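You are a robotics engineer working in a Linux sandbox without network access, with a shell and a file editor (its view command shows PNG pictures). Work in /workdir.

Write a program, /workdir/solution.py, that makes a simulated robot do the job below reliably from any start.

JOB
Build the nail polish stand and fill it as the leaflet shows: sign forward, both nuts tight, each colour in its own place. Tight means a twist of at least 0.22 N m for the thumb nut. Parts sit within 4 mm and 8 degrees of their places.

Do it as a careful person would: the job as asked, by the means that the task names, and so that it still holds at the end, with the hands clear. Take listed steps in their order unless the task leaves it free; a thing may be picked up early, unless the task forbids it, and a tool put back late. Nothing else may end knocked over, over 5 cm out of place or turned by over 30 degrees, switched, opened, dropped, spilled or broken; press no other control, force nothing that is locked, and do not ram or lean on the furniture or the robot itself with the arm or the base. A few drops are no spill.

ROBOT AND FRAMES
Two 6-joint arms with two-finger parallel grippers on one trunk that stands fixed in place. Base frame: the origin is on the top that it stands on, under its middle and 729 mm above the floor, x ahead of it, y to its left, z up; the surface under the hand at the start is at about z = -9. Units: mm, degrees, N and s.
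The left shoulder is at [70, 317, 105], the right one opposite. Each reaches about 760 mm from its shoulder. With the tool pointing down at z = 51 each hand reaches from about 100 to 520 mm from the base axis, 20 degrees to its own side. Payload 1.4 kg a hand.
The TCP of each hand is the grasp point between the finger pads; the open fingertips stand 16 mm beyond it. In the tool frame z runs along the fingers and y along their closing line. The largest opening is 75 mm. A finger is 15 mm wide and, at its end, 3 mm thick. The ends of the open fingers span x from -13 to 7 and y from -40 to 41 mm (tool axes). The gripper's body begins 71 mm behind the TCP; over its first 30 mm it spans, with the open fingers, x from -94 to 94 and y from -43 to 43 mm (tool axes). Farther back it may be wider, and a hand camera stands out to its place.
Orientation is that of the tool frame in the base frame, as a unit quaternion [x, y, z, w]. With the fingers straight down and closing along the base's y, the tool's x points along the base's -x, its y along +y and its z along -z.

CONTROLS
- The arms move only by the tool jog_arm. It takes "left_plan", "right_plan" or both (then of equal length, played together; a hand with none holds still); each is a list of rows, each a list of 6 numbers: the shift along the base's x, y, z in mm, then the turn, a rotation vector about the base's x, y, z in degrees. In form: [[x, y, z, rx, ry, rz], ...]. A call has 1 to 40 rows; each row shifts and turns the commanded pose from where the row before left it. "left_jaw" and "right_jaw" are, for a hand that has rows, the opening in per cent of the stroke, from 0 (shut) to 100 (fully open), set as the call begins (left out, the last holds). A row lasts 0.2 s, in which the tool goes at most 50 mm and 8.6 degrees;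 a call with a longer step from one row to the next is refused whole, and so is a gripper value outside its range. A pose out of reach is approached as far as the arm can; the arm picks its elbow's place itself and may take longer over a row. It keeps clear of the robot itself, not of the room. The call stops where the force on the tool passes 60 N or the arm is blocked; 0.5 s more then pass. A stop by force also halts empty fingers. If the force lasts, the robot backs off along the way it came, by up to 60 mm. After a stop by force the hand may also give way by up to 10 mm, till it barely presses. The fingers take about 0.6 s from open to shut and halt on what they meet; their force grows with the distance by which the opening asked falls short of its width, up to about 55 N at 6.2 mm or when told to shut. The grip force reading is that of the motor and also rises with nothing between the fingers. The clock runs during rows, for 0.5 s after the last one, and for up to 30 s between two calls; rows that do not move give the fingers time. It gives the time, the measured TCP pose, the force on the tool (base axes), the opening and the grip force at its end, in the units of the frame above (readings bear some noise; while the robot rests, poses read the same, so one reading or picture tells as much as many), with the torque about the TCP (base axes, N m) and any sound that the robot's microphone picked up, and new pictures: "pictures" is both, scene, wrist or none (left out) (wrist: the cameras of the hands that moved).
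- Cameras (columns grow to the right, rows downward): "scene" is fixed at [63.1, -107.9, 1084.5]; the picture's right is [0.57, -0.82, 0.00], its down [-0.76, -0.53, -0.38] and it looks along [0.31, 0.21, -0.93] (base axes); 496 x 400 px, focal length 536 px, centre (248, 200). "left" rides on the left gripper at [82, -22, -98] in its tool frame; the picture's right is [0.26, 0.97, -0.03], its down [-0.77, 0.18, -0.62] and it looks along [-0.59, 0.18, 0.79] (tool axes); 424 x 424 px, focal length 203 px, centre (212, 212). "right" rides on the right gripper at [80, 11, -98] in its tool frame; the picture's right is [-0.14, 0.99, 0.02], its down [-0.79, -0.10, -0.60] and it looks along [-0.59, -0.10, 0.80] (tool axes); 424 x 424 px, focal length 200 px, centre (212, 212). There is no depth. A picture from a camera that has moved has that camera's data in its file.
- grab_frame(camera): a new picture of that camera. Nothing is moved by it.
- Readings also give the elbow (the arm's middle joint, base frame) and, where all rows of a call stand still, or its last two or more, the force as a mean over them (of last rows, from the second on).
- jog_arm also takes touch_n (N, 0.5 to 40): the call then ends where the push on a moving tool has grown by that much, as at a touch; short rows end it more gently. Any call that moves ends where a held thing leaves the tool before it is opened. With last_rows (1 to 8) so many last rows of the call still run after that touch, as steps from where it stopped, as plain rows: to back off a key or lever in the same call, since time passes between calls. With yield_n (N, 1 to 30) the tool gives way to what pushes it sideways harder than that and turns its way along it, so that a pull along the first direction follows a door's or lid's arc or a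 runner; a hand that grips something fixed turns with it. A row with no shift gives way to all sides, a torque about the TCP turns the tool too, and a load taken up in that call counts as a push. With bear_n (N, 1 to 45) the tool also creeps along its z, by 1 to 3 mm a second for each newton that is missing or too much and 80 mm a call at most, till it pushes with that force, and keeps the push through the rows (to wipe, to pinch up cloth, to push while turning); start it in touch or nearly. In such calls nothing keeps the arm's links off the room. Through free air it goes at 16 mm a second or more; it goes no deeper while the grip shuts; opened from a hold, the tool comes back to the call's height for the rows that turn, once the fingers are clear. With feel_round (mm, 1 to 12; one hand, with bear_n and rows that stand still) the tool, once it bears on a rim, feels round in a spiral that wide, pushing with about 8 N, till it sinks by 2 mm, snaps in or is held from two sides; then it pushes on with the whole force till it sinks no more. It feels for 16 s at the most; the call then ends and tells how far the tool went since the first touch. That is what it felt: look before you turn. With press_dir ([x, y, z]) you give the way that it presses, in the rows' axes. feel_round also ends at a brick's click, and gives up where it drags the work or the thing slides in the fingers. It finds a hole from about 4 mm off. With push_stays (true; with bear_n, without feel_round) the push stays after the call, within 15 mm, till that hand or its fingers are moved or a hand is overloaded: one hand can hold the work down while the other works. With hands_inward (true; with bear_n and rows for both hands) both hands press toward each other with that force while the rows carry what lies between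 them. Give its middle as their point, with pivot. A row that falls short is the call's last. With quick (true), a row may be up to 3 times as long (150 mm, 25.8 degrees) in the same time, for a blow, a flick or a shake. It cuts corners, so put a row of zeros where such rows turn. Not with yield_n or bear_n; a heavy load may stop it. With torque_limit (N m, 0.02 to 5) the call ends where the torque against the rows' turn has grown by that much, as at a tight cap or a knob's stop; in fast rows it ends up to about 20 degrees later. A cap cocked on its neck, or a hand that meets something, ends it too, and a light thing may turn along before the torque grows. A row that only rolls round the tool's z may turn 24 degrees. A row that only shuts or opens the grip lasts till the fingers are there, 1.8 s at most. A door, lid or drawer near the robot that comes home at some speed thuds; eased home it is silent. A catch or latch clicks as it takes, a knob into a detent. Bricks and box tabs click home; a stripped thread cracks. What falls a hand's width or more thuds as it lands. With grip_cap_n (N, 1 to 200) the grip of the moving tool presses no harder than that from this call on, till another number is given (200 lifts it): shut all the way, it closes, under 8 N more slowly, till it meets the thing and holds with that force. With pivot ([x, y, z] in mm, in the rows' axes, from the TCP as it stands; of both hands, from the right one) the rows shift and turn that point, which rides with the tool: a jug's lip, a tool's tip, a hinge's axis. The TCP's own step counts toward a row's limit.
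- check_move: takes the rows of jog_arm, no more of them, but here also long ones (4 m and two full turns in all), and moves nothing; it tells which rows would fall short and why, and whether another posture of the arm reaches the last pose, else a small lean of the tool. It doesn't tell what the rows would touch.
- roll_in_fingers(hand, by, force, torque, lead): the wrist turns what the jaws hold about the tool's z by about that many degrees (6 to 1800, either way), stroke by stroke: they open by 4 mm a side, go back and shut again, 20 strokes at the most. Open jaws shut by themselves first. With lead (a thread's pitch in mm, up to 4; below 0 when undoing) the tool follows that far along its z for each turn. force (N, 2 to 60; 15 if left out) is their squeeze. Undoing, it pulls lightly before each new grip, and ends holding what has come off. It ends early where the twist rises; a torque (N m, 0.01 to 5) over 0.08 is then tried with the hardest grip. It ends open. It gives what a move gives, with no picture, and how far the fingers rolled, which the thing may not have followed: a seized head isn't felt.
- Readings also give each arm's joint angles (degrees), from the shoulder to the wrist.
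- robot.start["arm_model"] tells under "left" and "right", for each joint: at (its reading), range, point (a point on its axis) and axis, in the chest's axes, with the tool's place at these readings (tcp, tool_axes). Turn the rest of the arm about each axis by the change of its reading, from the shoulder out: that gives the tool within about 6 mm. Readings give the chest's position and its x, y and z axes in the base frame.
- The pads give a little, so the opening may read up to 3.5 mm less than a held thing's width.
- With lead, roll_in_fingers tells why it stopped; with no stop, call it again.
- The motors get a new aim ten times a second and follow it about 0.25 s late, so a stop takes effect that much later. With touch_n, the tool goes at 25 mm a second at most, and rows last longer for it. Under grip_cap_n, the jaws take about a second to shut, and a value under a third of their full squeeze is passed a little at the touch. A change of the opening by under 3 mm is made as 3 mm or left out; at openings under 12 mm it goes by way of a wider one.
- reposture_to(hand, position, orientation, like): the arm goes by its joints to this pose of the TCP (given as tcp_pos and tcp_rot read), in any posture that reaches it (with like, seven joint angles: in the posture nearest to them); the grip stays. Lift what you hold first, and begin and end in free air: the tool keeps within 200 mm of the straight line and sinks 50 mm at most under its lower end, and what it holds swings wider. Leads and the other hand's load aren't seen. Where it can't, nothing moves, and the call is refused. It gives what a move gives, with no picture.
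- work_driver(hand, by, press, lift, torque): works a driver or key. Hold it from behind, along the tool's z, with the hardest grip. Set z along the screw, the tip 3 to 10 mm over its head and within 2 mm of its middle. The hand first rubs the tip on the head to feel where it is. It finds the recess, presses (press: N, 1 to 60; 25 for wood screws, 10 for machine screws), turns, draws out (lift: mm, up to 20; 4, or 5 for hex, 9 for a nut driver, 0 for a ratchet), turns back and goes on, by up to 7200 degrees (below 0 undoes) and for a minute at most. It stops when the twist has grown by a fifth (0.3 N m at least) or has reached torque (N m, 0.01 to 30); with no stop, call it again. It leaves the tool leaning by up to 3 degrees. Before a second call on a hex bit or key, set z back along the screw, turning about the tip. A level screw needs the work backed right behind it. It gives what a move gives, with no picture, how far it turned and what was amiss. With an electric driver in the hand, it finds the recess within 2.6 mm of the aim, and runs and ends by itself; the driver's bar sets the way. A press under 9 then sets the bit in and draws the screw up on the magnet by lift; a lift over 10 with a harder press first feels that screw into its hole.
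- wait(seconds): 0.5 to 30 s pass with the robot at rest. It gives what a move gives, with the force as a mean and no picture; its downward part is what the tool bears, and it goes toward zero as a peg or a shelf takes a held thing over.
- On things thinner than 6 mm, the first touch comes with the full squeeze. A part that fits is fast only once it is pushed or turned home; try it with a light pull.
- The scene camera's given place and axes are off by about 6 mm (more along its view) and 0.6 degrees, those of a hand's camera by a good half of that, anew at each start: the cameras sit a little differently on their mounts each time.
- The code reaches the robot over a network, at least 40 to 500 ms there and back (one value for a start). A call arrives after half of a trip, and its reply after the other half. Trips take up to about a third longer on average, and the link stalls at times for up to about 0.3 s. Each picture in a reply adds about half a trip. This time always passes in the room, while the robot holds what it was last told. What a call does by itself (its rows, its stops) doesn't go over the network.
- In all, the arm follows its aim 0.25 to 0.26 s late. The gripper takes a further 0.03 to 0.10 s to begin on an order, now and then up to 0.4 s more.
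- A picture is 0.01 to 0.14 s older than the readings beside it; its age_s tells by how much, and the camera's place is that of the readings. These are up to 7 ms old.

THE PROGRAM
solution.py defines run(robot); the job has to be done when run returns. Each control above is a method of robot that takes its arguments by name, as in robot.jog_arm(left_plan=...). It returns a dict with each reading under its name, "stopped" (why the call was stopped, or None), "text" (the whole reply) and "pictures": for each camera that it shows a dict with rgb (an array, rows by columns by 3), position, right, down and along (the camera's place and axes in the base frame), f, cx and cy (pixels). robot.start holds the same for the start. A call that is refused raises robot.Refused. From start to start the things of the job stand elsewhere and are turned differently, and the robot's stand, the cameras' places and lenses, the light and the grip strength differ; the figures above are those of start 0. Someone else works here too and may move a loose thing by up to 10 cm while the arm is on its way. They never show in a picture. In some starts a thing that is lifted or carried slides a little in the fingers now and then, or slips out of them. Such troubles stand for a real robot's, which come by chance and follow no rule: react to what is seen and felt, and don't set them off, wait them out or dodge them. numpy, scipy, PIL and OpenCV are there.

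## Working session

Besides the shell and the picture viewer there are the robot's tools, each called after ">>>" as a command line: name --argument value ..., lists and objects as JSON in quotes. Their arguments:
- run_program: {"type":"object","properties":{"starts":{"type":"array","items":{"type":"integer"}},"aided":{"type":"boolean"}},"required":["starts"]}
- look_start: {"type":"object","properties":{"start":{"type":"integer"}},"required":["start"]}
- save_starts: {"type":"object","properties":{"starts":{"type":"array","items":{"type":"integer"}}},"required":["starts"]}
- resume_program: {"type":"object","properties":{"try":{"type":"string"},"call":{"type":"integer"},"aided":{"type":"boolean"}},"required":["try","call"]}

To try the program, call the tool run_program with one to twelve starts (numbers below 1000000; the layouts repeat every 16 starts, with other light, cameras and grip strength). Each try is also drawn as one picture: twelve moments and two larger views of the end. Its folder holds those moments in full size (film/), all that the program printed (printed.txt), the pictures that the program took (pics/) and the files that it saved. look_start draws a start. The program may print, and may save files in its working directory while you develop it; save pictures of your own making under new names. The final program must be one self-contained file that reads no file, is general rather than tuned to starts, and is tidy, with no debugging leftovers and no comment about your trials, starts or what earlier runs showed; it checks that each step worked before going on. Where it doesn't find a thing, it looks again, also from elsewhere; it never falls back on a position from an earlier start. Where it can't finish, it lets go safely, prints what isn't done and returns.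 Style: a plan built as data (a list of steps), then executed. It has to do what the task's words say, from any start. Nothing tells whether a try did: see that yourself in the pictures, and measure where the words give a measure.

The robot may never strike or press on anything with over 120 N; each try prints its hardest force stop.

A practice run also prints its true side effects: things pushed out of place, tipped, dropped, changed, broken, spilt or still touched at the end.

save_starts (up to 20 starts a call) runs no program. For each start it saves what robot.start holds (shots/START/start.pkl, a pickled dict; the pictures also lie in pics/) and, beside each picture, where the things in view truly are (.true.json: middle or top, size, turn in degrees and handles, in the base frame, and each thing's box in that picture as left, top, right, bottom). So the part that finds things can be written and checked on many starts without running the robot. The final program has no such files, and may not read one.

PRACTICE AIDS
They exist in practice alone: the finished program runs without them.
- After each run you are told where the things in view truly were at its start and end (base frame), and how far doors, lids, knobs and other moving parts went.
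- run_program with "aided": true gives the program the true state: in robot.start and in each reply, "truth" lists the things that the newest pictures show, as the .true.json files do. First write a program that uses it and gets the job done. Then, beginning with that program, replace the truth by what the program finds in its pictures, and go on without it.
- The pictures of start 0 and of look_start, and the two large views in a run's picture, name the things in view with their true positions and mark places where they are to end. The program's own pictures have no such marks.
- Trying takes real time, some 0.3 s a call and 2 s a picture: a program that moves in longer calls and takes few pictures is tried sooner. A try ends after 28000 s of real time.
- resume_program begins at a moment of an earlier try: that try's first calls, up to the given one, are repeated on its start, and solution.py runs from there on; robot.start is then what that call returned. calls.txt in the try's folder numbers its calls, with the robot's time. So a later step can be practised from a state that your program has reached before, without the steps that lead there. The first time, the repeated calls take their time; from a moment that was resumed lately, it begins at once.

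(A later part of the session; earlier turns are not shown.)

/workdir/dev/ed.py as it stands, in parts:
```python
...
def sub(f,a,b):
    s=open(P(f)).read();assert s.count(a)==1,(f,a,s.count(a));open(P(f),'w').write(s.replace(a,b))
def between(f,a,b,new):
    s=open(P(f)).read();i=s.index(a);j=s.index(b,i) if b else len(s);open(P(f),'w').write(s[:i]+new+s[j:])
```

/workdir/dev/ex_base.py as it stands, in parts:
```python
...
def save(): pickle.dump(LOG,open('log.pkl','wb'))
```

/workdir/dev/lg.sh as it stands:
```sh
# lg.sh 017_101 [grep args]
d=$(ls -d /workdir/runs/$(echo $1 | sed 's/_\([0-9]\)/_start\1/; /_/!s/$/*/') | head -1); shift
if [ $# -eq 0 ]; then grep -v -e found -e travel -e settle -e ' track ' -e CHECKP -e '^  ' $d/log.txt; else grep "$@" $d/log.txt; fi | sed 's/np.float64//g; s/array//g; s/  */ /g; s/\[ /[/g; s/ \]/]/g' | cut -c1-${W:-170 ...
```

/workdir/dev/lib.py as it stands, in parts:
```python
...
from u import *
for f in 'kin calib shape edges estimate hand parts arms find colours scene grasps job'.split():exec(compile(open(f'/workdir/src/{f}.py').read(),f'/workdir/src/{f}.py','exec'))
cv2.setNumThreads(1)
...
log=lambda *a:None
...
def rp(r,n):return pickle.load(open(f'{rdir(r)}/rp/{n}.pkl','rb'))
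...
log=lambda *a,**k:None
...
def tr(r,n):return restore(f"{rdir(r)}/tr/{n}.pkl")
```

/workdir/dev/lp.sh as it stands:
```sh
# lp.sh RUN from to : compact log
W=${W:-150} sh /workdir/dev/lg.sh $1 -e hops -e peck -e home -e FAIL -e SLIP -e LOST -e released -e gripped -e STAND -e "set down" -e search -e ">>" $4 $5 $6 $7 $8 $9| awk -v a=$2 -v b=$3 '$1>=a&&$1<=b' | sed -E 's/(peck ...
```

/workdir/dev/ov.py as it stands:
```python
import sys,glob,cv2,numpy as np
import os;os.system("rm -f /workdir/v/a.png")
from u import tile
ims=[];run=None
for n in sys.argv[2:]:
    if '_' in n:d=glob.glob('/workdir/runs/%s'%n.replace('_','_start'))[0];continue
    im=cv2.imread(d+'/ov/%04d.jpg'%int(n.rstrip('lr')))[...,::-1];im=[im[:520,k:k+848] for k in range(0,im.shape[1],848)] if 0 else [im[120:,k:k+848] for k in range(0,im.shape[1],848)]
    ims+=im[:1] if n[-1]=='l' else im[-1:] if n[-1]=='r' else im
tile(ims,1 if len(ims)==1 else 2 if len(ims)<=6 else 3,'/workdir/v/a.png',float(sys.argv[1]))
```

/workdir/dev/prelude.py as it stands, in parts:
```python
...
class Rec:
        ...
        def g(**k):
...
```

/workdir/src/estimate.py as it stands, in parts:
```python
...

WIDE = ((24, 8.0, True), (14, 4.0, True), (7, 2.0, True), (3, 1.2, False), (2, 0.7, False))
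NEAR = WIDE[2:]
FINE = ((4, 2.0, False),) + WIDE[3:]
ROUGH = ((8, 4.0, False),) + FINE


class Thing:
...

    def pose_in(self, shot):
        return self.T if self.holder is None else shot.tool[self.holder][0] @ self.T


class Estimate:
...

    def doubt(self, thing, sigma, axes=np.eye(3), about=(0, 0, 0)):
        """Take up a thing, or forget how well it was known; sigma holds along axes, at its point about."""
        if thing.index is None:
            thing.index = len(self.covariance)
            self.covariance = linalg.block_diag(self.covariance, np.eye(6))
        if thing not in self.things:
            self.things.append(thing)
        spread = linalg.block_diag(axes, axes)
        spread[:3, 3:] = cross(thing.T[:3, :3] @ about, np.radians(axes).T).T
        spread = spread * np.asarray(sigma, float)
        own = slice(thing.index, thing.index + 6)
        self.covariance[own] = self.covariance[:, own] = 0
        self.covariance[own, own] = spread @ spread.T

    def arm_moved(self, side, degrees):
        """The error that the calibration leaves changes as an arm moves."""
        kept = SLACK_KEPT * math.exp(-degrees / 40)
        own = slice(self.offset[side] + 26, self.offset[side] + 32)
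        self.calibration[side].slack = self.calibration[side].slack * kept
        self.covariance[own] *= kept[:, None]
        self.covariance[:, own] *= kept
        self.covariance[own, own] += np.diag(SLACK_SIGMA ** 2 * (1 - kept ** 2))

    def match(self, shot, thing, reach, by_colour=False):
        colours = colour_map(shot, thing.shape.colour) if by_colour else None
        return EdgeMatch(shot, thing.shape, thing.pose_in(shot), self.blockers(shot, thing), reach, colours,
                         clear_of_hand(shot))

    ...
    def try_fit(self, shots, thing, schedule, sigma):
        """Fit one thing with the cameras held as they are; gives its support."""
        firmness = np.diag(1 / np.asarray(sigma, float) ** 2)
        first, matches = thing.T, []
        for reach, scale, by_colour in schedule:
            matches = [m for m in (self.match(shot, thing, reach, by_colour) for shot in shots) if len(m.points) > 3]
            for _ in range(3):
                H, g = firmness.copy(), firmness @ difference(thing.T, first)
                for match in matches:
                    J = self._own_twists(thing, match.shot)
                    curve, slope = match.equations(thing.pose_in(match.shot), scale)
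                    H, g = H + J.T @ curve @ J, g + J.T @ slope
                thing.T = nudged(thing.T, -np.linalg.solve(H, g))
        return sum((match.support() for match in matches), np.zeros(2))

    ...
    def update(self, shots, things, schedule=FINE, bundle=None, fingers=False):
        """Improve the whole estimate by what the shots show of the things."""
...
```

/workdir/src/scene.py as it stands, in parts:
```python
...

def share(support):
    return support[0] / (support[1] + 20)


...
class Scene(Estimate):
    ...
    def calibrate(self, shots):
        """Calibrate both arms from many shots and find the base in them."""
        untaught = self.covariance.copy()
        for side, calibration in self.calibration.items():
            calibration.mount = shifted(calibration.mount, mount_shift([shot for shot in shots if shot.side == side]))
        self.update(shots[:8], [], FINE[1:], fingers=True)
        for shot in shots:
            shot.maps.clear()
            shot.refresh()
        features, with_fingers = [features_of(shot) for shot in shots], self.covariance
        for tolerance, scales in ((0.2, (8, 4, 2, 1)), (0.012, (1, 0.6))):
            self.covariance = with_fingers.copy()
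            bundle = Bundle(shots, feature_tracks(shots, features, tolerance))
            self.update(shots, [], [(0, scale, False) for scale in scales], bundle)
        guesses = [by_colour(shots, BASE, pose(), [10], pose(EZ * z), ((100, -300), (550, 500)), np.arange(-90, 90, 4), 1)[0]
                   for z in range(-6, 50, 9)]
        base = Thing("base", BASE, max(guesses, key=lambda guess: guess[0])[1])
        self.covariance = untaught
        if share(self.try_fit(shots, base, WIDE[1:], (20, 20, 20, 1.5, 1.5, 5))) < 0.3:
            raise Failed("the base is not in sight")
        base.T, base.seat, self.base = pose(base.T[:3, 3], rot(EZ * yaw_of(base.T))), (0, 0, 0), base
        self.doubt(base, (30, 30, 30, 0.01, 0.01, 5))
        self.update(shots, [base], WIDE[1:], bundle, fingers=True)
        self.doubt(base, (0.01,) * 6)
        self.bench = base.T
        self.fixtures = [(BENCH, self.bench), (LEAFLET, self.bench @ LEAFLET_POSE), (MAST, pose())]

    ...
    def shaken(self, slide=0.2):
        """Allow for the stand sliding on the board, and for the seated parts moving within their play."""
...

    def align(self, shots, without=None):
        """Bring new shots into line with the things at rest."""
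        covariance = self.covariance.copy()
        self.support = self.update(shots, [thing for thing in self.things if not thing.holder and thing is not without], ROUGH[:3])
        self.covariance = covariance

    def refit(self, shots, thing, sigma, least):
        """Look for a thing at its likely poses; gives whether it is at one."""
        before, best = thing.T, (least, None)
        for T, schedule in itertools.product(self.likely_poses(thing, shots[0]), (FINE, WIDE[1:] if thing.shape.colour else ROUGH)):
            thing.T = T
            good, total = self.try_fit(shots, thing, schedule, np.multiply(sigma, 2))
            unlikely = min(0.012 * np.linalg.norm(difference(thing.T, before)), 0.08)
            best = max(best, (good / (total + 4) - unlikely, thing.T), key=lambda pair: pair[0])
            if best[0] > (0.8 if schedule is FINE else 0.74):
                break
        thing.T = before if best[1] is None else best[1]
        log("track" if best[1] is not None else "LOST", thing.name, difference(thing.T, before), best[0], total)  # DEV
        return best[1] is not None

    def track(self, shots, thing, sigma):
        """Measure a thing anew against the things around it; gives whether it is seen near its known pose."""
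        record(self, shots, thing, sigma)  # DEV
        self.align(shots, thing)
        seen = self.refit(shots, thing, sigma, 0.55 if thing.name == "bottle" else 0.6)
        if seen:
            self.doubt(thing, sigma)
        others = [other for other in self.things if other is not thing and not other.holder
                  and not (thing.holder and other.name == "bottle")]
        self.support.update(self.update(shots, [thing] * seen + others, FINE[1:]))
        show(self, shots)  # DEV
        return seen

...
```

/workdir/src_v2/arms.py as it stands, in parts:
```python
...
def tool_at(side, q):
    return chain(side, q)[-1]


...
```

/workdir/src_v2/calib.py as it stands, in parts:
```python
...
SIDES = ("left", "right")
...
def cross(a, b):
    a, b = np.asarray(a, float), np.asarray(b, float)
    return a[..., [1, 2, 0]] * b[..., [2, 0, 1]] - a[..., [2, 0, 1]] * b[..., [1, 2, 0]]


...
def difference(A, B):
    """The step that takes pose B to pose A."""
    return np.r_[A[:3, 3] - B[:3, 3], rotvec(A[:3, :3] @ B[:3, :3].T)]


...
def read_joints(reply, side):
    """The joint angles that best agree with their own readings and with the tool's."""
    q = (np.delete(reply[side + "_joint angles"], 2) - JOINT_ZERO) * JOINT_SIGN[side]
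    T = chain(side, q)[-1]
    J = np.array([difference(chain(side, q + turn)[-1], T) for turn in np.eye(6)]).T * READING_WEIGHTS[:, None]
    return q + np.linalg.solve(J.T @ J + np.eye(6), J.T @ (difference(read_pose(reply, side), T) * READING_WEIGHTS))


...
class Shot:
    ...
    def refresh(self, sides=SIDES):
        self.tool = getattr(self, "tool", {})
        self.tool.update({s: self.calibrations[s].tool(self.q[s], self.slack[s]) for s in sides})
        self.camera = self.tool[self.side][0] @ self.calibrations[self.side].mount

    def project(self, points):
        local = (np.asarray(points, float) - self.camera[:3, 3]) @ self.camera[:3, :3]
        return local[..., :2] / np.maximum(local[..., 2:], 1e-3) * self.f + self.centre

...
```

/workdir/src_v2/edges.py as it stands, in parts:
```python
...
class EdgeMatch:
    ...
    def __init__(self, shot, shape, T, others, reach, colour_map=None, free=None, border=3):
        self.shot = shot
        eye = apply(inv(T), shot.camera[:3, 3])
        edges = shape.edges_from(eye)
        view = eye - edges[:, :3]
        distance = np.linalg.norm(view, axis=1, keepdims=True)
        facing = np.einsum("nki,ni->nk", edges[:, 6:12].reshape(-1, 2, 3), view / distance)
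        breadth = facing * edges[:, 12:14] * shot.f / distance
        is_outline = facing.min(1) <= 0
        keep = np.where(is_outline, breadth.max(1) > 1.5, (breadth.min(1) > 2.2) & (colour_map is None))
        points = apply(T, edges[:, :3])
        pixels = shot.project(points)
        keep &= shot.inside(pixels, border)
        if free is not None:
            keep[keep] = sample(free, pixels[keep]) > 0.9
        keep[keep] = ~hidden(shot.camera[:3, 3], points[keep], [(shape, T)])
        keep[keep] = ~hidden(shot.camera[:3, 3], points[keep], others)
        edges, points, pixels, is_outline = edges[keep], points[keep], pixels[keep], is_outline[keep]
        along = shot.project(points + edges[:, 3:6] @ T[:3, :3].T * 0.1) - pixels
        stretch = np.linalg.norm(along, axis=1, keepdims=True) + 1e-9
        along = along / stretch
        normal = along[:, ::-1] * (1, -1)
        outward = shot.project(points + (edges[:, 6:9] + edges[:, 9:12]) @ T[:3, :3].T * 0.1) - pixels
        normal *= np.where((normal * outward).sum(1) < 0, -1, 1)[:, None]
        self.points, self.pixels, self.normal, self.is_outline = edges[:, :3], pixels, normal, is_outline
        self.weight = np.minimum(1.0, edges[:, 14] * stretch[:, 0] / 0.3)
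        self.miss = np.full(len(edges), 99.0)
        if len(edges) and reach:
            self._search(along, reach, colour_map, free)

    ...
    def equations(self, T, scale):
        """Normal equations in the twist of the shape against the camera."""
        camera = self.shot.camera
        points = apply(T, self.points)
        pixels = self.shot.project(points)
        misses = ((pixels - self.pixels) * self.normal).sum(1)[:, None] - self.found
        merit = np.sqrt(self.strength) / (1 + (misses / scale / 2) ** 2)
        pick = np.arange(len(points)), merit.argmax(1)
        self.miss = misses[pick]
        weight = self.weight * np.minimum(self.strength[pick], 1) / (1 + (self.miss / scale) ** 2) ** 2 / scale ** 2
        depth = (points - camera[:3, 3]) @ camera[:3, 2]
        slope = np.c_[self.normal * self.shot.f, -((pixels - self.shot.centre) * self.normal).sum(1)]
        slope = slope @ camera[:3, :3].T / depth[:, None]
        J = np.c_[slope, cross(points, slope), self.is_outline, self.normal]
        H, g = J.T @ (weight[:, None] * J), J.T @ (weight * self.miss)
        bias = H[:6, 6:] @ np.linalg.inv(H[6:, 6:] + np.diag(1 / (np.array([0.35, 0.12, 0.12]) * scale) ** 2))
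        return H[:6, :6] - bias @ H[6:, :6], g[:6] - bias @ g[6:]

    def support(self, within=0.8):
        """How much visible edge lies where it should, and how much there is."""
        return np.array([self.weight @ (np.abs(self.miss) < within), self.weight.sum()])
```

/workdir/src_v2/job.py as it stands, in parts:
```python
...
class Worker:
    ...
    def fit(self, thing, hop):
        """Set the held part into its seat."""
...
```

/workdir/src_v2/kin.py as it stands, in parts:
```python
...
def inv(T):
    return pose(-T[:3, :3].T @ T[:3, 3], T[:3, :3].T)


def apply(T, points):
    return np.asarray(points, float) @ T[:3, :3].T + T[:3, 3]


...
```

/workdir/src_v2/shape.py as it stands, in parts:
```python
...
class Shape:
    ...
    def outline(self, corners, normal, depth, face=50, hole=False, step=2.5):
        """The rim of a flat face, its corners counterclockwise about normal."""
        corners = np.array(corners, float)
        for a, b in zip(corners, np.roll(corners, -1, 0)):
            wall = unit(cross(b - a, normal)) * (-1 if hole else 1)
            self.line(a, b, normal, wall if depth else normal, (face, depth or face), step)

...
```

```bash
cd /workdir; n=$(grep "left the tool" runs/029_start140/log.txt | head -1 | cut -d' ' -f1); W=130 sh dev/lp.sh 029_140 $((n-9)) $((n+40)) -e found; echo; W=130 sh dev/lp.sh 029_128 484 525 -e found; echo; W=130 sh dev/lp.sh 029_143 48 75 -e found
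```

```text
88 released [0.2 -0.2 -0.2 -0.0 0.1 0.]
88 hops [('right', (4.1), ([0., 0., 11.]), ([0. , 0.4, -0.9]), ([-9., 0., 51.]))]
93 gripped 41.3 53.2 [-0.2 0.2 -0.0 0.1 0.2 0.0]
96 >> stopped in row 8 (right hand): the held thing left the tool; the commanded pose is now the measured one
96 FAILED stopped in row 8 (right hand): the held thing left the tool; the commanded pose is now the measured one
96 search shelf [-18.3 -282.2]
105 found shelf [-3.0 -300.2 -11.] [-0. 0.0 1.] 0.9
105 hops [('left', (5.8), ([0. , 0. , 19.5]), ([0. , 0.4, -0.9]), ([-9., -0., 51.]))]
110 gripped 41.3 53.3 [-0.4 0.1 -1.5 0.0 0.0 0.0]
119 peck [-0.6 -0.1 -3.6 -0.4 -0.1 -3.7] [0.0 0.1 0.0] 0. 0. 4.0
120 home [-0.0 -0.2 -0.2] [-0.6 0.1 -0.1 0.0 0.1 0.1]
123 released [0.6 -0.7 -0.0 0.0 0.2 -0.0]
123 hops [('right', (9.3), ([0., -45., 11.]), ([0. , 0.4, -0.9]), ([35., -0., 76.]))]
130 gripped 41.6 53.3 [0.2 1.0 -0.9 -0.0 0.1 0.2]

486 released [4.6 3.2 -0.6 0.1 0.6 -0.7]
486 FAILED the bottle slipped in the fingers
486 hops [('left', (2.6), ([-1.9, 0. , 59.3]), ([0.6, 0. , -0.7]), ([35. , -67.5, 80.]))]
490 gripped 14.2 31.4 [0.6 -0.2 -1.5 0.4 -0.1 0.1]
492 SLIP [1.9 0.7 4.5 0.5 -8.2 -0.5]
497 LOST bottle [0. 0. 0. 0. 0. 0.] 0.5 96.5
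497 FAILED a bottle is not where it was
497 search bottle [-42.4 310.2]
506 found bottle [-51.0 299.2 -15.6] [-0.0 -0.0 1.] 0.6
506 hops [('left', (2.5), ([-1.9, 0. , 59.3]), ([0.6, 0. , -0.7]), ([35. , -67.5, 80.]))]
512 gripped 14.4 32.2 [-0.4 -1.2 -2.1 -0.4 0.1 -0.5]
519 peck [4.0 3.9 0.0] [0.9 -1.3 -0.4] 0. 0. 4.0
520 peck [-1.0 2.0 -2.5] [-0.7 1.7 -0.6] -2.0 -2.9 4.0
521 home [0.1 0.1] [1.8 3.7 0.1 0.1 -0.8 -0.6]
524 released [-0.3 0.1 -0.3 0.1 0.7 -0.6]
524 hops [('left', (2.0), ([-1.0, 0. , 59.8]), ([0.3, 0. , -0.9]), ([-9. , 67.5, 55.]))]

50 released [-0.2 -0.2 -0.2 -0.2 -0.0 -0.0]
50 hops [('right', (3.8), ([22., 0., 50.]), ([0.7, 0. , -0.6]), ([0., -100., 0.]))]
54 LOST side [0. 0. 0. 0. 0. 0.] 0.6 125.0
54 FAILED a side is not where it was
56 search side [206.6 -12.4]
65 found side [197.5 -12.0 -15.9] [0.1 -0.0 0.9] 0.7
65 hops [('right', (6.2), ([-9., 0., 46.]), ([0.7, 0. , -0.7]), ([0., -100., -0.]))]
72 gripped 5.4 50.0 [0.9 -0.1 -2.2 -0.1 -0.0 -0.0]
```

```bash
cd /workdir; awk '$1>=50&&$1<=56' runs/029_start143/log.txt | sed 's/np.float64//g; s/array//g; s/  */ /g' | cut -c1-130; grep "found side" runs/029_start143/log.txt;  awk '$1>=474&&$1<=497' runs/029_start128/log.txt | sed 's/np.float64//g; s/array//g; s/  */ /g' | cut -c1-110; cat > dev/h5.py <<'E'
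from lib import *
for d in sorted(glob.glob('/workdir/runs/%s_*'%sys.argv[1])):
    L=[l.split() for l in open(d+'/friction.txt')];o=[]
    for s in SIDES:
        a=np.array([[float(x) for x in l[4:]] for l in L if l[3]==s[0]])
        if not len(a):continue
        e=np.array([difference(tool_at(s,r[:6]+r[18:24]),tool_at(s,r[:6])) for r in a]);n=np.linalg.norm(e[:,:3],axis=1)
        o.append('%s n%d err %s lag %s'%(s[0],len(a),np.percentile(n,[50,90,99]).round(1),np.median(a[:,6:12]*a[:,12:18],0).round(1)))
    print(d[-3:],*o)
E
cd dev; python h5.py 029
```

```text
50 156 track side [-0.23 -0.23 -0.27 -0.21 -0.06 -0.11] 0.85 200.67
50 156 released [-0.29 -0.27 -0.25 -0.21 -0.03 -0.09]
50 156 CHECKPOINT cpu 26
50 156 STEP fit the right side
50 156 hops [('right', (3.8), ([22., 0., 50.]), ([ 0.77, 0. , -0.64]), ([ 0., -100., 0.]))]
50 156 travel right [ 36.75 49.57 -47.3 -49.08 32.62 30.53] 3
51 162 track side [ 7.19 -1.52 0.35 -0.38 0.06 -0.05] 0.87 154.35
51 162 settle [-6.8 0.19 15.7 1.43 -1.26 0.2 ]
52 163 settle [-1.99 1.18 -3.4 -0.45 0.38 0.07]
53 165 settle [-1.04 0.91 -1.43 -0.31 0.38 -0.04]
54 168 LOST side [0. 0. 0. 0. 0. 0.] 0.60 125.00
54 168 FAILED a side is not where it was
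54 168 CHECKPOINT cpu 27
54 168 STEP fit the right side
56 172 search side [206.63 -12.4 ]
13 46 found side [117.73 -11.28 -16.28] [ 0.15  0.07 85.  ] 0.90
13 46 found side [198.83 -12.12 -16.57] [ 0.31  0.22 90.17] 0.87
65 216 found side [197.51 -12.09 -15.9 ] [ 0.11 -0.02  0.99] 0.76
474 1396 track bottle [-0.69 0.06 -0.21 -0.47 0.82 -0.04] 0.73 125.48
474 1396 released [-0.71 -0.1 -0.21 -0.57 0.88 -0.04]
474 1396 CHECKPOINT cpu 107
474 1396 STEP fill pocket 4 of the back row
474 1396 hops [('left', (2.5), ([-1.93, 0. , 59.3 ]), ([ 0.64, 0. , -0.77]), ([ 35. , -67.5, 80. ]))]
474 1396 travel left [ 59.95 -32.37 49.25 -54.5 27.02 25.33] 4
475 1403 track bottle [-1.06 1.36 0.15 0.22 0.75 0.22] 0.77 91.55
475 1403 settle [ 2.6 -1.7 1.71 -0.55 -0.56 -0.06]
476 1406 settle [ 1.94 -0.68 0.8 -0.08 0.29 0.07]
477 1408 track bottle [ 0.46 -0.4 -0.16 0.33 -0.03 -0.1 ] 0.67 89.56
477 1408 settle [ 0.71 -1.1 2.17 -0.9 0.15 0.15]
478 1410 settle [ 0.27 -0.75 0.27 -0.02 0.14 0.15]
479 1412 gripped 14.20 31.30 [ 0.39 -1.44 -1.65 -0.42 0.3 0.04]
481 1415 track bottle [ 0.46 0.28 0.92 -0.01 4.28 0.22] 0.64 78.86
481 1415 SLIP [-5.39 0.13 3.77 -0.01 4.37 0.29]
486 1425 track bottle [ 4.8 2.92 -0.58 0.14 0.46 -0.59] 0.66 89.00
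486 1425 released [ 4.68 3.29 -0.65 0.13 0.61 -0.7 ]
486 1425 FAILED the bottle slipped in the fingers
486 1425 CHECKPOINT cpu 109
486 1425 STEP fill pocket 4 of the back row
486 1425 hops [('left', (2.6), ([-1.93, 0. , 59.3 ]), ([ 0.64, 0. , -0.77]), ([ 35. , -67.5, 80. ]))]
486 1425 travel left [ 80.8 -27.9 45.43 -50.14 -21.55 -42.49] 3
487 1430 track bottle [ 2.16 -2.04 0.58 -0.41 -0.78 -0.03] 0.64 91.88
487 1430 settle [0.49 0.97 3.62 1.18 0.99 0.57]
488 1433 track bottle [-1.01 -1.08 0.6 0.04 -0.71 -1.09] 0.71 94.59
488 1433 settle [1.66 0.54 2.74 0.32 0.78 1.6 ]
489 1435 settle [ 0.6 -0.16 0.86 0.66 0.04 0.31]
490 1437 gripped 14.20 31.40 [ 0.69 -0.29 -1.51 0.47 -0.1 0.18]
492 1440 track bottle [-4.47 -0.05 10.57 0.42 -8.24 -0.44] 0.60 89.19
492 1440 SLIP [ 1.99 0.73 4.51 0.54 -8.26 -0.56]
497 1449 LOST bottle [0. 0. 0. 0. 0. 0.] 0.55 96.52
497 1449 FAILED a bottle is not where it was
497 1449 CHECKPOINT cpu 111
497 1449 STEP fill pocket 4 of the back row
497 1449 search bottle [-42.46 310.24]
128 l n290 err [ 2.2  6.4 10.2] lag [ 0.5 -0.2  1.1  0.7  0.5  0.6] r n59 err [2.4 4.8 9.3] lag [0.2 0.3 0.2 0.4 0.3 0.4]
129 l n162 err [1.5 3.3 5.7] lag [0.1 0.7 0.5 0.5 0.2 0.3] r n143 err [2.3 5.2 9.3] lag [0.3 0.8 0.2 0.4 0.4 0.3]
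132 l n165 err [1.9 4.  8.3] lag [0.2 0.5 0.6 0.6 0.2 0.4] r n127 err [2.2 4.6 9.5] lag [0.2 0.5 0.5 0.5 0.3 0.2]
133 l n2 err [2.7 4.2 4.5] lag [0.1 0.6 0.7 0.5 0.5 0.5] r n22 err [1.9 6.5 8.1] lag [0.6 0.6 0.6 0.6 0.4 0.5]
136 l n160 err [1.5 4.8 9.2] lag [0.3 0.4 0.5 0.3 0.3 0.4] r n82 err [2.6 5.2 7.5] lag [0.3 0.8 0.4 0.4 0.3 0.4]
137 l n312 err [1.4 3.1 6.2] lag [0.2 0.5 0.5 0.5 0.4 0.3] r n146 err [ 2.2  5.9 12.4] lag [0.2 0.4 0.3 0.4 0.4 0.4]
138 l n172 err [1.7 3.6 5.8] lag [0.2 0.5 0.6 0.4 0.4 0.4] r n133 err [ 1.8  4.5 10.2] lag [0.2 0.4 0.4 0.4 0.4 0.3]
139 l n174 err [1.5 3.6 6.1] lag [0.3 0.3 0.5 0.2 0.3 0.2] r n147 err [ 2.6  6.7 12.6] lag [-0.   0.7  0.6  0.6  0.3  0.2]
140 l n214 err [1.5 3.3 6.8] lag [0.2 0.5 0.5 0.4 0.1 0.4] r n107 err [2.2 5.2 8.7] lag [0.2 0.6 0.4 0.4 0.4 0.4]
141 l n49 err [1.7 4.  5.4] lag [0.5 0.4 0.5 0.5 0.4 0.4] r n11 err [ 2.   9.  10.4] lag [0.2 0.3 0.6 0.5 0.3 0.3]
142 l n81 err [2.1 4.5 7.4] lag [0.2 0.3 0.4 0.5 0.3 0.3] r n39 err [ 3.8  7.8 14.9] lag [0.1 0.4 0.4 0.5 0.3 0.1]
143 l n152 err [537.5 641.1 684.8] lag [63.6 73.7 98.8 26.2  8.1 40.7] r n164 err [ 276.7  709.5 1047.9] lag [10.1  1.3 17.7  1.4  1.2  1.5]
```

```bash
cd /workdir/dev; cat g6.py; cat ed.py; python ov.py 0.8 029_143 51 54 029_128 492 497
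```

```text
from lib import *
import lib
def sup(E,v,things):
    su=np.zeros(2)
    for t in things:
        m=E.match(v,t,2)
        if len(m.points)>3:m.equations(t.pose_in(v),.6);su+=m.support()
    return su
if __name__=='__main__':
  r=sys.argv[1];ims=[]
  for n in map(int,sys.argv[2:]):
    for sch in (None,ROUGH[:3],((18,9.0,False),)+ROUGH[:3]):
        E,S,t,sg=tr(r,n);rest=[x for x in E.things if not x.holder and x is not t];T0=[v.camera for v in S]
        if sch:E.update(S,rest,sch)
        print(n,*[(v.side[0],round(float(s[0]/(s[1]+1)),2),int(s[1]),difference(v.camera,T).round(1)) for v,T in zip(S,T0) for s in [sup(E,v,rest)]],E.calibration[S[-1].side].slack.round(2))
        if sch is None or len(sch)==4:ims+=[draw(E,v,s=1.5)[200:] for v in S]
  tile(ims,2,'/workdir/v/a.png',1)
def P(f):return '/workdir/src/'+f+('' if f.endswith('.py') else '.py')
def sub(f,a,b):
    s=open(P(f)).read();assert s.count(a)==1,(f,a,s.count(a));open(P(f),'w').write(s.replace(a,b))
def between(f,a,b,new):
    s=open(P(f)).read();i=s.index(a);j=s.index(b,i) if b else len(s);open(P(f),'w').write(s[:i]+new+s[j:])
```

View /workdir/v/a.png

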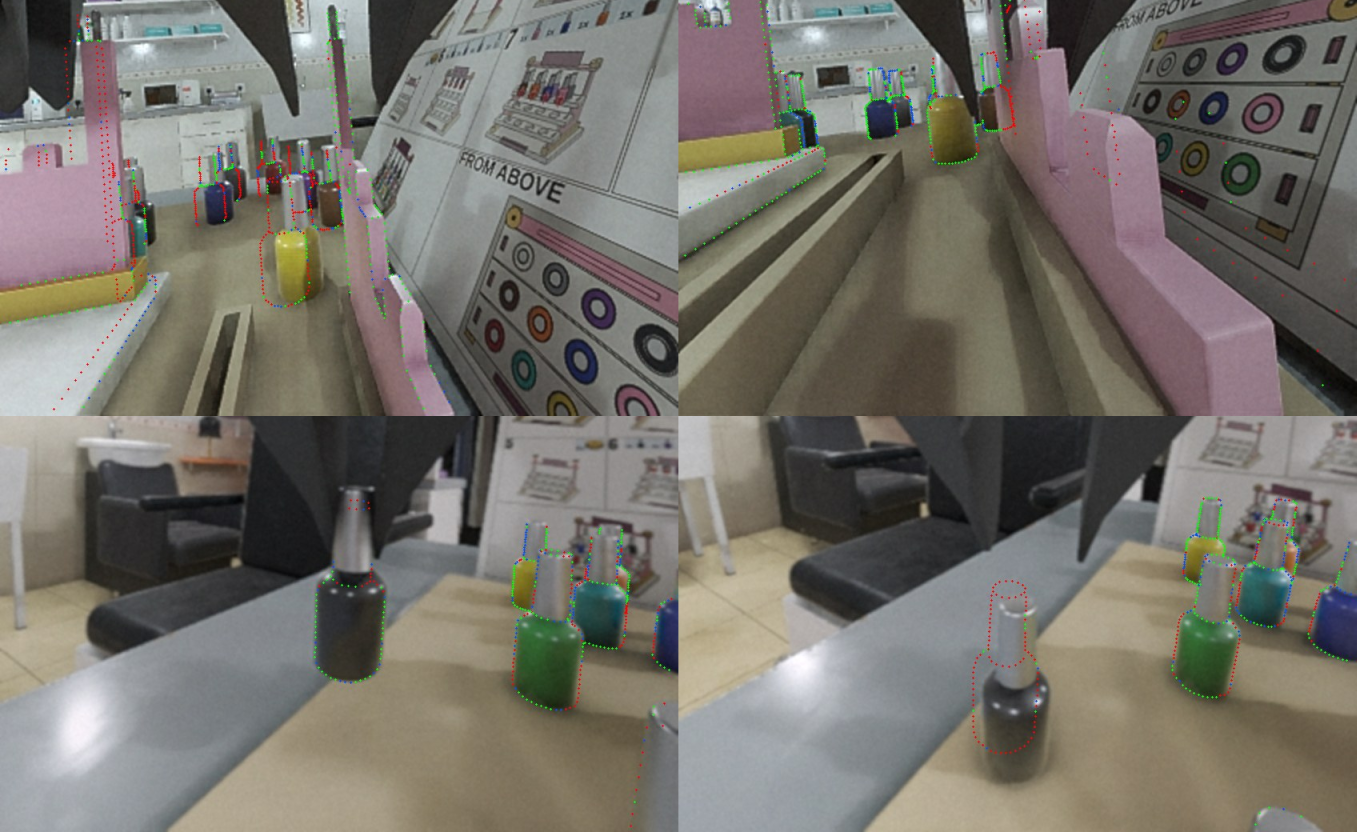

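```bash
cd /workdir
cd dev; python g6.py 029_143 51; grep -A12 "^#51 " ../runs/029_start143/replies.txt | cut -c1-200 | head -3; python - <<'E'
from lib import *
for r,n in (('029_143',51),('029_142',158),('029_142',159),('029_142',160)):
    try:d=rp(r,n)
    except Exception as e:continue
    print(r,n,{k:p.get('age_s') for k,p in d['pictures'].items()},read_joints(d,'right').round(1))
E
awk '$1>=51&&$1<=54' ../runs/029_start143/friction.txt | cut -d' ' -f1-16
```

```text
51 ('r', 0.3, 442, array([0., 0., 0., 0., 0., 0.])) [-0.06  0.03  0.02  0.01 -0.02  0.01]
51 ('r', 0.31, 444, array([ 0.5,  0.4, -0.1,  0. , -0.3,  0.2])) [ 0.01  0.04  0.02 -0.05 -0.    0.27]
51 ('r', 0.74, 451, array([-5.2,  3.1,  0.6, -0.2,  0.3,  0.6])) [ 0.57 -0.15  0.23  0.37 -0.   -0.01]
#51 jog_arm {'right_jaw': 42.666666666666664, 'right_plan': 21, 'pictures': 'wrist'}
time_s: 161.5
left_tcp_pos: [359.8, 224.9, 143.4]
029_143 51 {'right': 0.107} [ 36.4  48.  -45.7 -50.2  32.7  30.5]
029_142 158 {'right': 0.086, 'left': 0.074} [ 51.9  41.  -48.  -37.4  37.7  32.9]
029_142 160 {'right': 0.092, 'left': 0.079} [ 52.5  43.6 -52.9 -35.1  39.7  34.2]
51 162 fr r 36.42 47.99 -45.73 -50.23 32.74 30.50 -0.26 2.02 -2.61 0.84 0.72 -0.35
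52 163 fr r 36.38 52.61 -51.11 -46.83 32.31 31.03 -0.04 -0.31 -0.20 0.01 -0.05 -0.32
53 165 fr r 36.28 52.85 -51.92 -46.40 32.40 31.00 -0.08 -0.73 0.69 -0.59 -0.01 -0.19
54 168 fr r 36.51 51.33 -35.00 -61.70 32.39 30.59 -0.42 -1.03 0.62 -0.36 0.34 0.58
```

```bash
cd /workdir; grep -n "about\|STIFFNESS\|torques\|NEAR\b" src/*.py | cut -c1-140; cat > dev/p1.py <<'E'
from ed import *
# --- outline bias
sub('edges','''        self.miss = np.full(len(edges), 99.0)
''','''        self.miss, self.swell = np.full(len(edges), 99.0), 0.0
''')
sub('edges','''        """Normal equations in the twist of the shape against the camera."""''','''        """Normal equations in the twist of the shape against the camera; blur may swell or shrink its outline."""''')
sub('edges','''        merit = np.sqrt(self.strength) / (1 + (misses / scale / 2) ** 2)
        pick = np.arange(len(points)), merit.argmax(1)
        self.miss = misses[pick]
''','''        swollen = misses + self.swell * self.is_outline[:, None]
        merit = np.sqrt(self.strength) / (1 + (swollen / scale / 2) ** 2)
        pick = np.arange(len(points)), merit.argmax(1)
        self.miss = swollen[pick]
''')
between('edges','        H, g = J.T @ (weight[:, None] * J)','    def support','''        H, g = J.T @ (weight[:, None] * J), J.T @ (weight * misses[pick])
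        give = np.linalg.inv(H[6:, 6:] + np.diag(1 / (np.array([0.35, 0.12, 0.12]) * scale) ** 2))
        self.swell = np.clip(-give[0] @ g[6:], -0.6, 0.6)
        return H[:6, :6] - H[:6, 6:] @ give @ H[6:, :6], g[:6] - H[:6, 6:] @ give @ g[6:]

''')
# --- prior about the grasp point
sub('estimate','''    def pose_in(self, shot):''','''    def spread(self, sigma, axes=np.eye(3)):
        """The covariance of shifts along some axes and turns about them; a held thing turns about the TCP."""
        steps = linalg.block_diag(axes, axes)
        if self.holder:
            steps[:3, 3:] = cross(np.radians(axes).T, self.T[:3, 3]).T
        return steps * np.square(sigma) @ steps.T

    def pose_in(self, shot):''')
between('estimate','    def doubt(self','    def arm_moved','''    def doubt(self, thing, sigma, axes=np.eye(3)):
        """Take up a thing, or forget how well it was known."""
        if thing.index is None:
            thing.index = len(self.covariance)
            self.covariance = linalg.block_diag(self.covariance, np.eye(6))
        if thing not in self.things:
            self.things.append(thing)
        own = slice(thing.index, thing.index + 6)
        self.covariance[own] = self.covariance[:, own] = 0
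        self.covariance[own, own] = thing.spread(sigma, axes)

    def anchor(self, thing):
        """Take a thing's pose as given, and all else as known against it."""
        own = slice(thing.index, thing.index + 6)
        self.covariance -= self.covariance[:, own] @ np.linalg.solve(self.covariance[own, own], self.covariance[own])
        self.doubt(thing, (0.01,) * 6)

    def saved(self, shot):
        """A function that brings the estimate and a shot back to how they are now."""
        values = [(owner, dict(vars(owner))) for owner in (*self.things, *self.calibration.values())]
        slacks = [(slack, slack.copy()) for side in SIDES for slack in (shot.slack[side], self.calibration[side].slack)]

        def restore():
            for owner, fields in values:
                vars(owner).update(fields)
            for slack, angles in slacks:
                slack[:] = angles
        return restore

''')
sub('estimate','firmness = np.diag(1 / np.asarray(sigma, float) ** 2)','firmness = np.linalg.inv(thing.spread(sigma))')
sub('scene','        self.doubt(base, (0.01,) * 6)\n','        self.anchor(base)\n')
between('scene','    def align(self','    def refit','''    def align(self, shots, without=None):
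        """Bring new shots into line with the things at rest."""
        things, covariance = [thing for thing in self.things if not thing.holder and thing is not without], self.covariance
        self.support = dict.fromkeys(things, np.zeros(2))
        for shot in shots:
            begin, fits = self.saved(shot), []
            for swing, slide, schedule in ALIGNMENTS:
                begin()
                shot.slack[shot.side][0] += swing
                self.covariance = covariance.copy()
                if slide:
                    self.shaken(slide)
                support = self.update([shot], things, schedule)
                good, total = sum(support.values())
                fits.append((share((good, total)) - 0.02 * len(fits), self.saved(shot), support))
                if good > 0.76 * total - 15:
                    break
            _, best, support = max(fits, key=lambda fit: fit[0])
            if len(fits) > 1: log("ALIGN", shot.side, np.array([fit[0] for fit in fits]), total)  # DEV
            best()
            self.support = {thing: self.support[thing] + support[thing] for thing in things}
        self.covariance = covariance
        for shot in shots:
            shot.refresh()

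''')
sub('scene','''

def share(support):''','''# Tries at aligning a shot: the swing of the first joint within its play, the slide of the stand, the schedule.
ALIGNMENTS = ((0, 0, ROUGH[:3]), (0, 0, COARSE), (-0.7, 0, COARSE), (0.7, 0, COARSE), (0, 4, COARSE))


def share(support):''')
sub('estimate','NEAR = WIDE[2:]\n','')
sub('estimate','ROUGH = ((8, 4.0, False),) + FINE\n','ROUGH = ((8, 4.0, False),) + FINE\nCOARSE = ((18, 9.0, False),) + ROUGH[:3]\n')
sub('estimate','WIDE = ((24','# Schedules of a fit; each stage has a reach and a tolerance in pixels, and tells whether it goes by colour.\nWIDE = ((24')
sub('scene','0.55 if thing.name == "bottle" else 0.6)','0.42 if thing.name == "bottle" else 0.58)')
E
cd dev; python p1.py; cat > h6.py <<'E'
from lib import *
import lib
def L(*a,**k):
    if not k:print('   ',*[('%.2f'%x if isinstance(x,float) else x) for x in a])
lib.log=L;np.set_printoptions(precision=2,suppress=True)
r=None
for a in sys.argv[1:]:
    if '_' in a:r=a;continue
    E,S,t,sg=tr(r,int(a));t0=time.process_time();print(r,a);E.track(S,t,sg)
E
python h6.py 029_143 51 029_142 158 159 029_128 481 492 029_136 151 450 460 465 490 029_141 60 61
```

```text
src/arms.py:5:STIFFNESS = np.radians([80, 80, 80, 10, 10, 10]) * 1000  # N mm for each degree
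src/calib.py:21:    """A pose shifted and turned about its own origin."""
src/calib.py:31:    """Twists about the base origin (columns) of shifts along the axes and turns about centre."""
src/calib.py:108:    def torques(self, q, point, force):
src/calib.py:109:        """The joint torques (N mm) that make the tool push with a force at a point."""
src/edges.py:9:    values = cv2.remap(image, padded, None, cv2.INTER_LINEAR, borderMode=cv2.BORDER_REPLICATE)
src/estimate.py:6:NEAR = WIDE[2:]
src/estimate.py:36:    def doubt(self, thing, sigma, axes=np.eye(3), about=(0, 0, 0)):
src/estimate.py:37:        """Take up a thing, or forget how well it was known; sigma holds along axes, at its point about."""
src/estimate.py:44:        spread[:3, 3:] = cross(thing.T[:3, :3] @ about, np.radians(axes).T).T
src/job.py:234:        """Let go of the held thing at about this pose, draw back and see where it is."""
src/shape.py:35:        """The rim of a flat face, its corners counterclockwise about normal."""
029_143 51
    ALIGN right [0.34 0.75] 452.90
    track side [-0.43  0.92  0.37 -0.61  0.65  0.32] 0.94 154.36
029_142 158
    ALIGN right [0.26 0.74] 527.61
    track sign [-0.   -0.72 -0.11  0.45  0.    0.16] 0.85 134.15Traceback (most recent call last):
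  File "/workdir/dev/h6.py", line 9, in <module>
    E,S,t,sg=tr(r,int(a));t0=time.process_time();print(r,a);E.track(S,t,sg)
             ~~^^^^^^^^^^
  File "/workdir/dev/lib.py", line 42, in tr
    def tr(r,n):return restore(f"{rdir(r)}/tr/{n}.pkl")
                       ~~~~~~~^^^^^^^^^^^^^^^^^^^^^^^^^
  File "<string>", line 33, in restore
FileNotFoundError: [Errno 2] No such file or directory: '/workdir/runs/029_start142/tr/159.pkl'
```

```bash
cd /workdir/dev; python h6.py 029_128 481 492 029_136 151 450 460 465 490; ls ../runs/029_start141/tr | sort -n | tr '\n' ' ' | cut -c1-200; cat d1.py; cat f2.py | head -40
```

```text
029_128 481
    track bottle [ 0.46  0.24  0.3  -0.12  2.98  0.41] 0.67 80.18
029_128 492
    ALIGN left [0.56 0.56 0.46 0.49 0.5 ] 238.87
    track bottle [-0.35 -0.71  1.36  0.33  1.5  -0.55] 0.66 95.39
029_136 151
    LOST sign [0. 0. 0. 0. 0. 0.] 0.58 86.74
029_136 450
    track bottle [-0.38  0.07 -0.15 -0.05 -0.65  0.12] 0.51 99.43
029_136 460
    track bottle [ 0.66  1.24 -0.4  -0.94  1.48  0.96] 0.52 100.00
029_136 465
    track bottle [ 0.28  1.3  -0.26 -0.92  0.36  1.02] 0.52 100.36
029_136 490
    track bottle [-4.14  0.77  3.81 -0.65 -5.2   0.57] 0.54 59.85
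21.pkl 23.pkl 25.pkl 29.pkl 32.pkl 33.pkl 34.pkl 35.pkl 36.pkl 37.pkl 40.pkl 42.pkl 44.pkl 48.pkl 51.pkl 53.pkl 54.pkl 55.pkl 56.pkl 57.pkl 58.pkl 59.pkl 60.pkl 61.pkl 62.pkl 63.pkl 66.pkl 67.pkl 68.p
from lib import *
os.makedirs('/workdir/runs/000_start0/ck',exist_ok=True);os.chdir('/workdir/runs/000_start0')
exec(_s[_s.index('def checkpoint'):_s.index('def restore')]) if '_s' in dir() else None
import lib
class Fake:
    Refused=Exception
    def __init__(s,L):s.start=L[0];s.L=iter(L[1:])
    def jog_arm(s,**k):return next(s.L)
for n in map(int,sys.argv[1:]):
    w=Worker(Rec(Fake(slog(n))));t0=time.process_time();w.find_missing=lambda *a:None;L=[]
    lib.log=lambda *a,**k:L.append(a) if a[0]=='lettering' else None
    w.survey();del w.find_missing
    print(n,{k:w.scene.missing(k) for k in SHAPES if w.scene.missing(k)},np.array(L[0][1:]),name_colours([b.tone[:3]/b.tone[3] for b in w.scene.all('bottle')],IN_BOTTLE)[1:],'t %.1f'%(time.process_time()-t0),flush=True)
    with open(f'ck/{n}.pkl','wb') as f:lib._P(f).dump((0,(w,)))
from lib import *
import lib
w=ck('027_119',734)[0];E=w.scene;E.mirages=[]
S=[Shot(d,s,E.calibration) for n in range(735,741) if os.path.exists(rdir('027_119')+'/rp/%d.pkl'%n) for d in [rp('027_119',n)] for s in SIDES if s in d['pictures']]
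for v in S:
    for s in SIDES:E.arm_moved(s,40)
    v.slack={s:E.calibration[s].slack for s in SIDES};E.align([v])
lib.log=lambda *a,**k:print(*a)
spot=w.last_seen['bottle'];t0=time.process_time()
L=E.suspects(S,'bottle',(spot-150,spot+150),[pose()]+FALLEN['bottle'],LYING_ANYHOW,40)
print(time.process_time()-t0)
for t in L[:6]:
    print(round(E.merit(S,t,LYING_ANYHOW),2),(inv(E.bench)@t.T)[:3,3].round(),t.T[:3,2].round(2));E.refit(S,t,AT_REST,.5)
parts={t:inv(E.base.T)@t.T for t in E.things if t.seat};T0=E.base.T
E.align(S);print(E.stand_seen())
for d in ((60,-50,0,0,0,15),(-20,10,0,0,0,-4),(5,3,0,0,0,2)):
    E.move_stand(parts,nudged(T0,np.array(d,float)));E.align(S[-2:]);print(E.stand_seen());t0=time.process_time()
    E.find_stand(S);print(difference(E.base.T,T0),E.stand_seen(),time.process_time()-t0)
```

```bash
cd /workdir/dev; grep -n -i -A4 "^BOTTLE" ../src/parts.py; sed -n '/class Turned/,$p' ../src/shape.py | head -60; grep -n "^class\|    def " ../src/shape.py; cat > h7.py <<'E'
from lib import *
ims=[]
for r,n in (('029_136',445),('029_136',450),('029_136',483),('029_128',481),('029_128',492),('029_140',650)):
    E,S,t,sg=tr(r,n);v=S[0];v.refresh();c=v.project(apply(t.pose_in(v),(0,0,30))).round().astype(int)
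    s=6;im=cv2.resize(v.rgb,None,fx=s,fy=s,interpolation=cv2.INTER_CUBIC);m=E.match(v,t,2)
    for p in m.pixels:cv2.circle(im,tuple(np.round((p+.5)*s-.5).astype(int)),1,(255,0,0),-1)
    x0,y0=max(c[0]-40,0),max(c[1]-65,0)
    ims.append(im[y0*s:(y0+130)*s,x0*s:(x0+80)*s][::-1,::-1])
Image.fromarray(np.vstack([np.hstack(ims[:3]),np.hstack(ims[3:])])).save('/workdir/v/a.png')
E
python h7.py
```

```text
5:class Shape:
12:    def __init__(self, colour):
19:    def solid(self, low, high, is_round=False):
26:    def line(self, a, b, first, second, widths=(50, 50), step=2.5):
34:    def outline(self, corners, normal, depth, face=50, hole=False, step=2.5):
41:    def rectangle(self, x, y, half_x, half_y, z, depth, **options):
45:    def prism(self, corners, normal, depth, face=50, step=2.5):
55:    def box(self, low, high, face=None, step=2.5):
61:    def taper(self, x, low, high):
68:    def ring(self, centre, radius, normal, depth, hole=False):
75:    def flank(self, x, y, low, high):
82:    def lathe(self, profile):
87:    def post(self, x, y, radius, z0, z1):
90:    def balls(self):
94:    def _body_outline(self, eye, step=2.0):
107:    def edges_from(self, eye):
123:    def hides(self, eye, points, shrink=0.25):
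137:    def distance(self, points):
```

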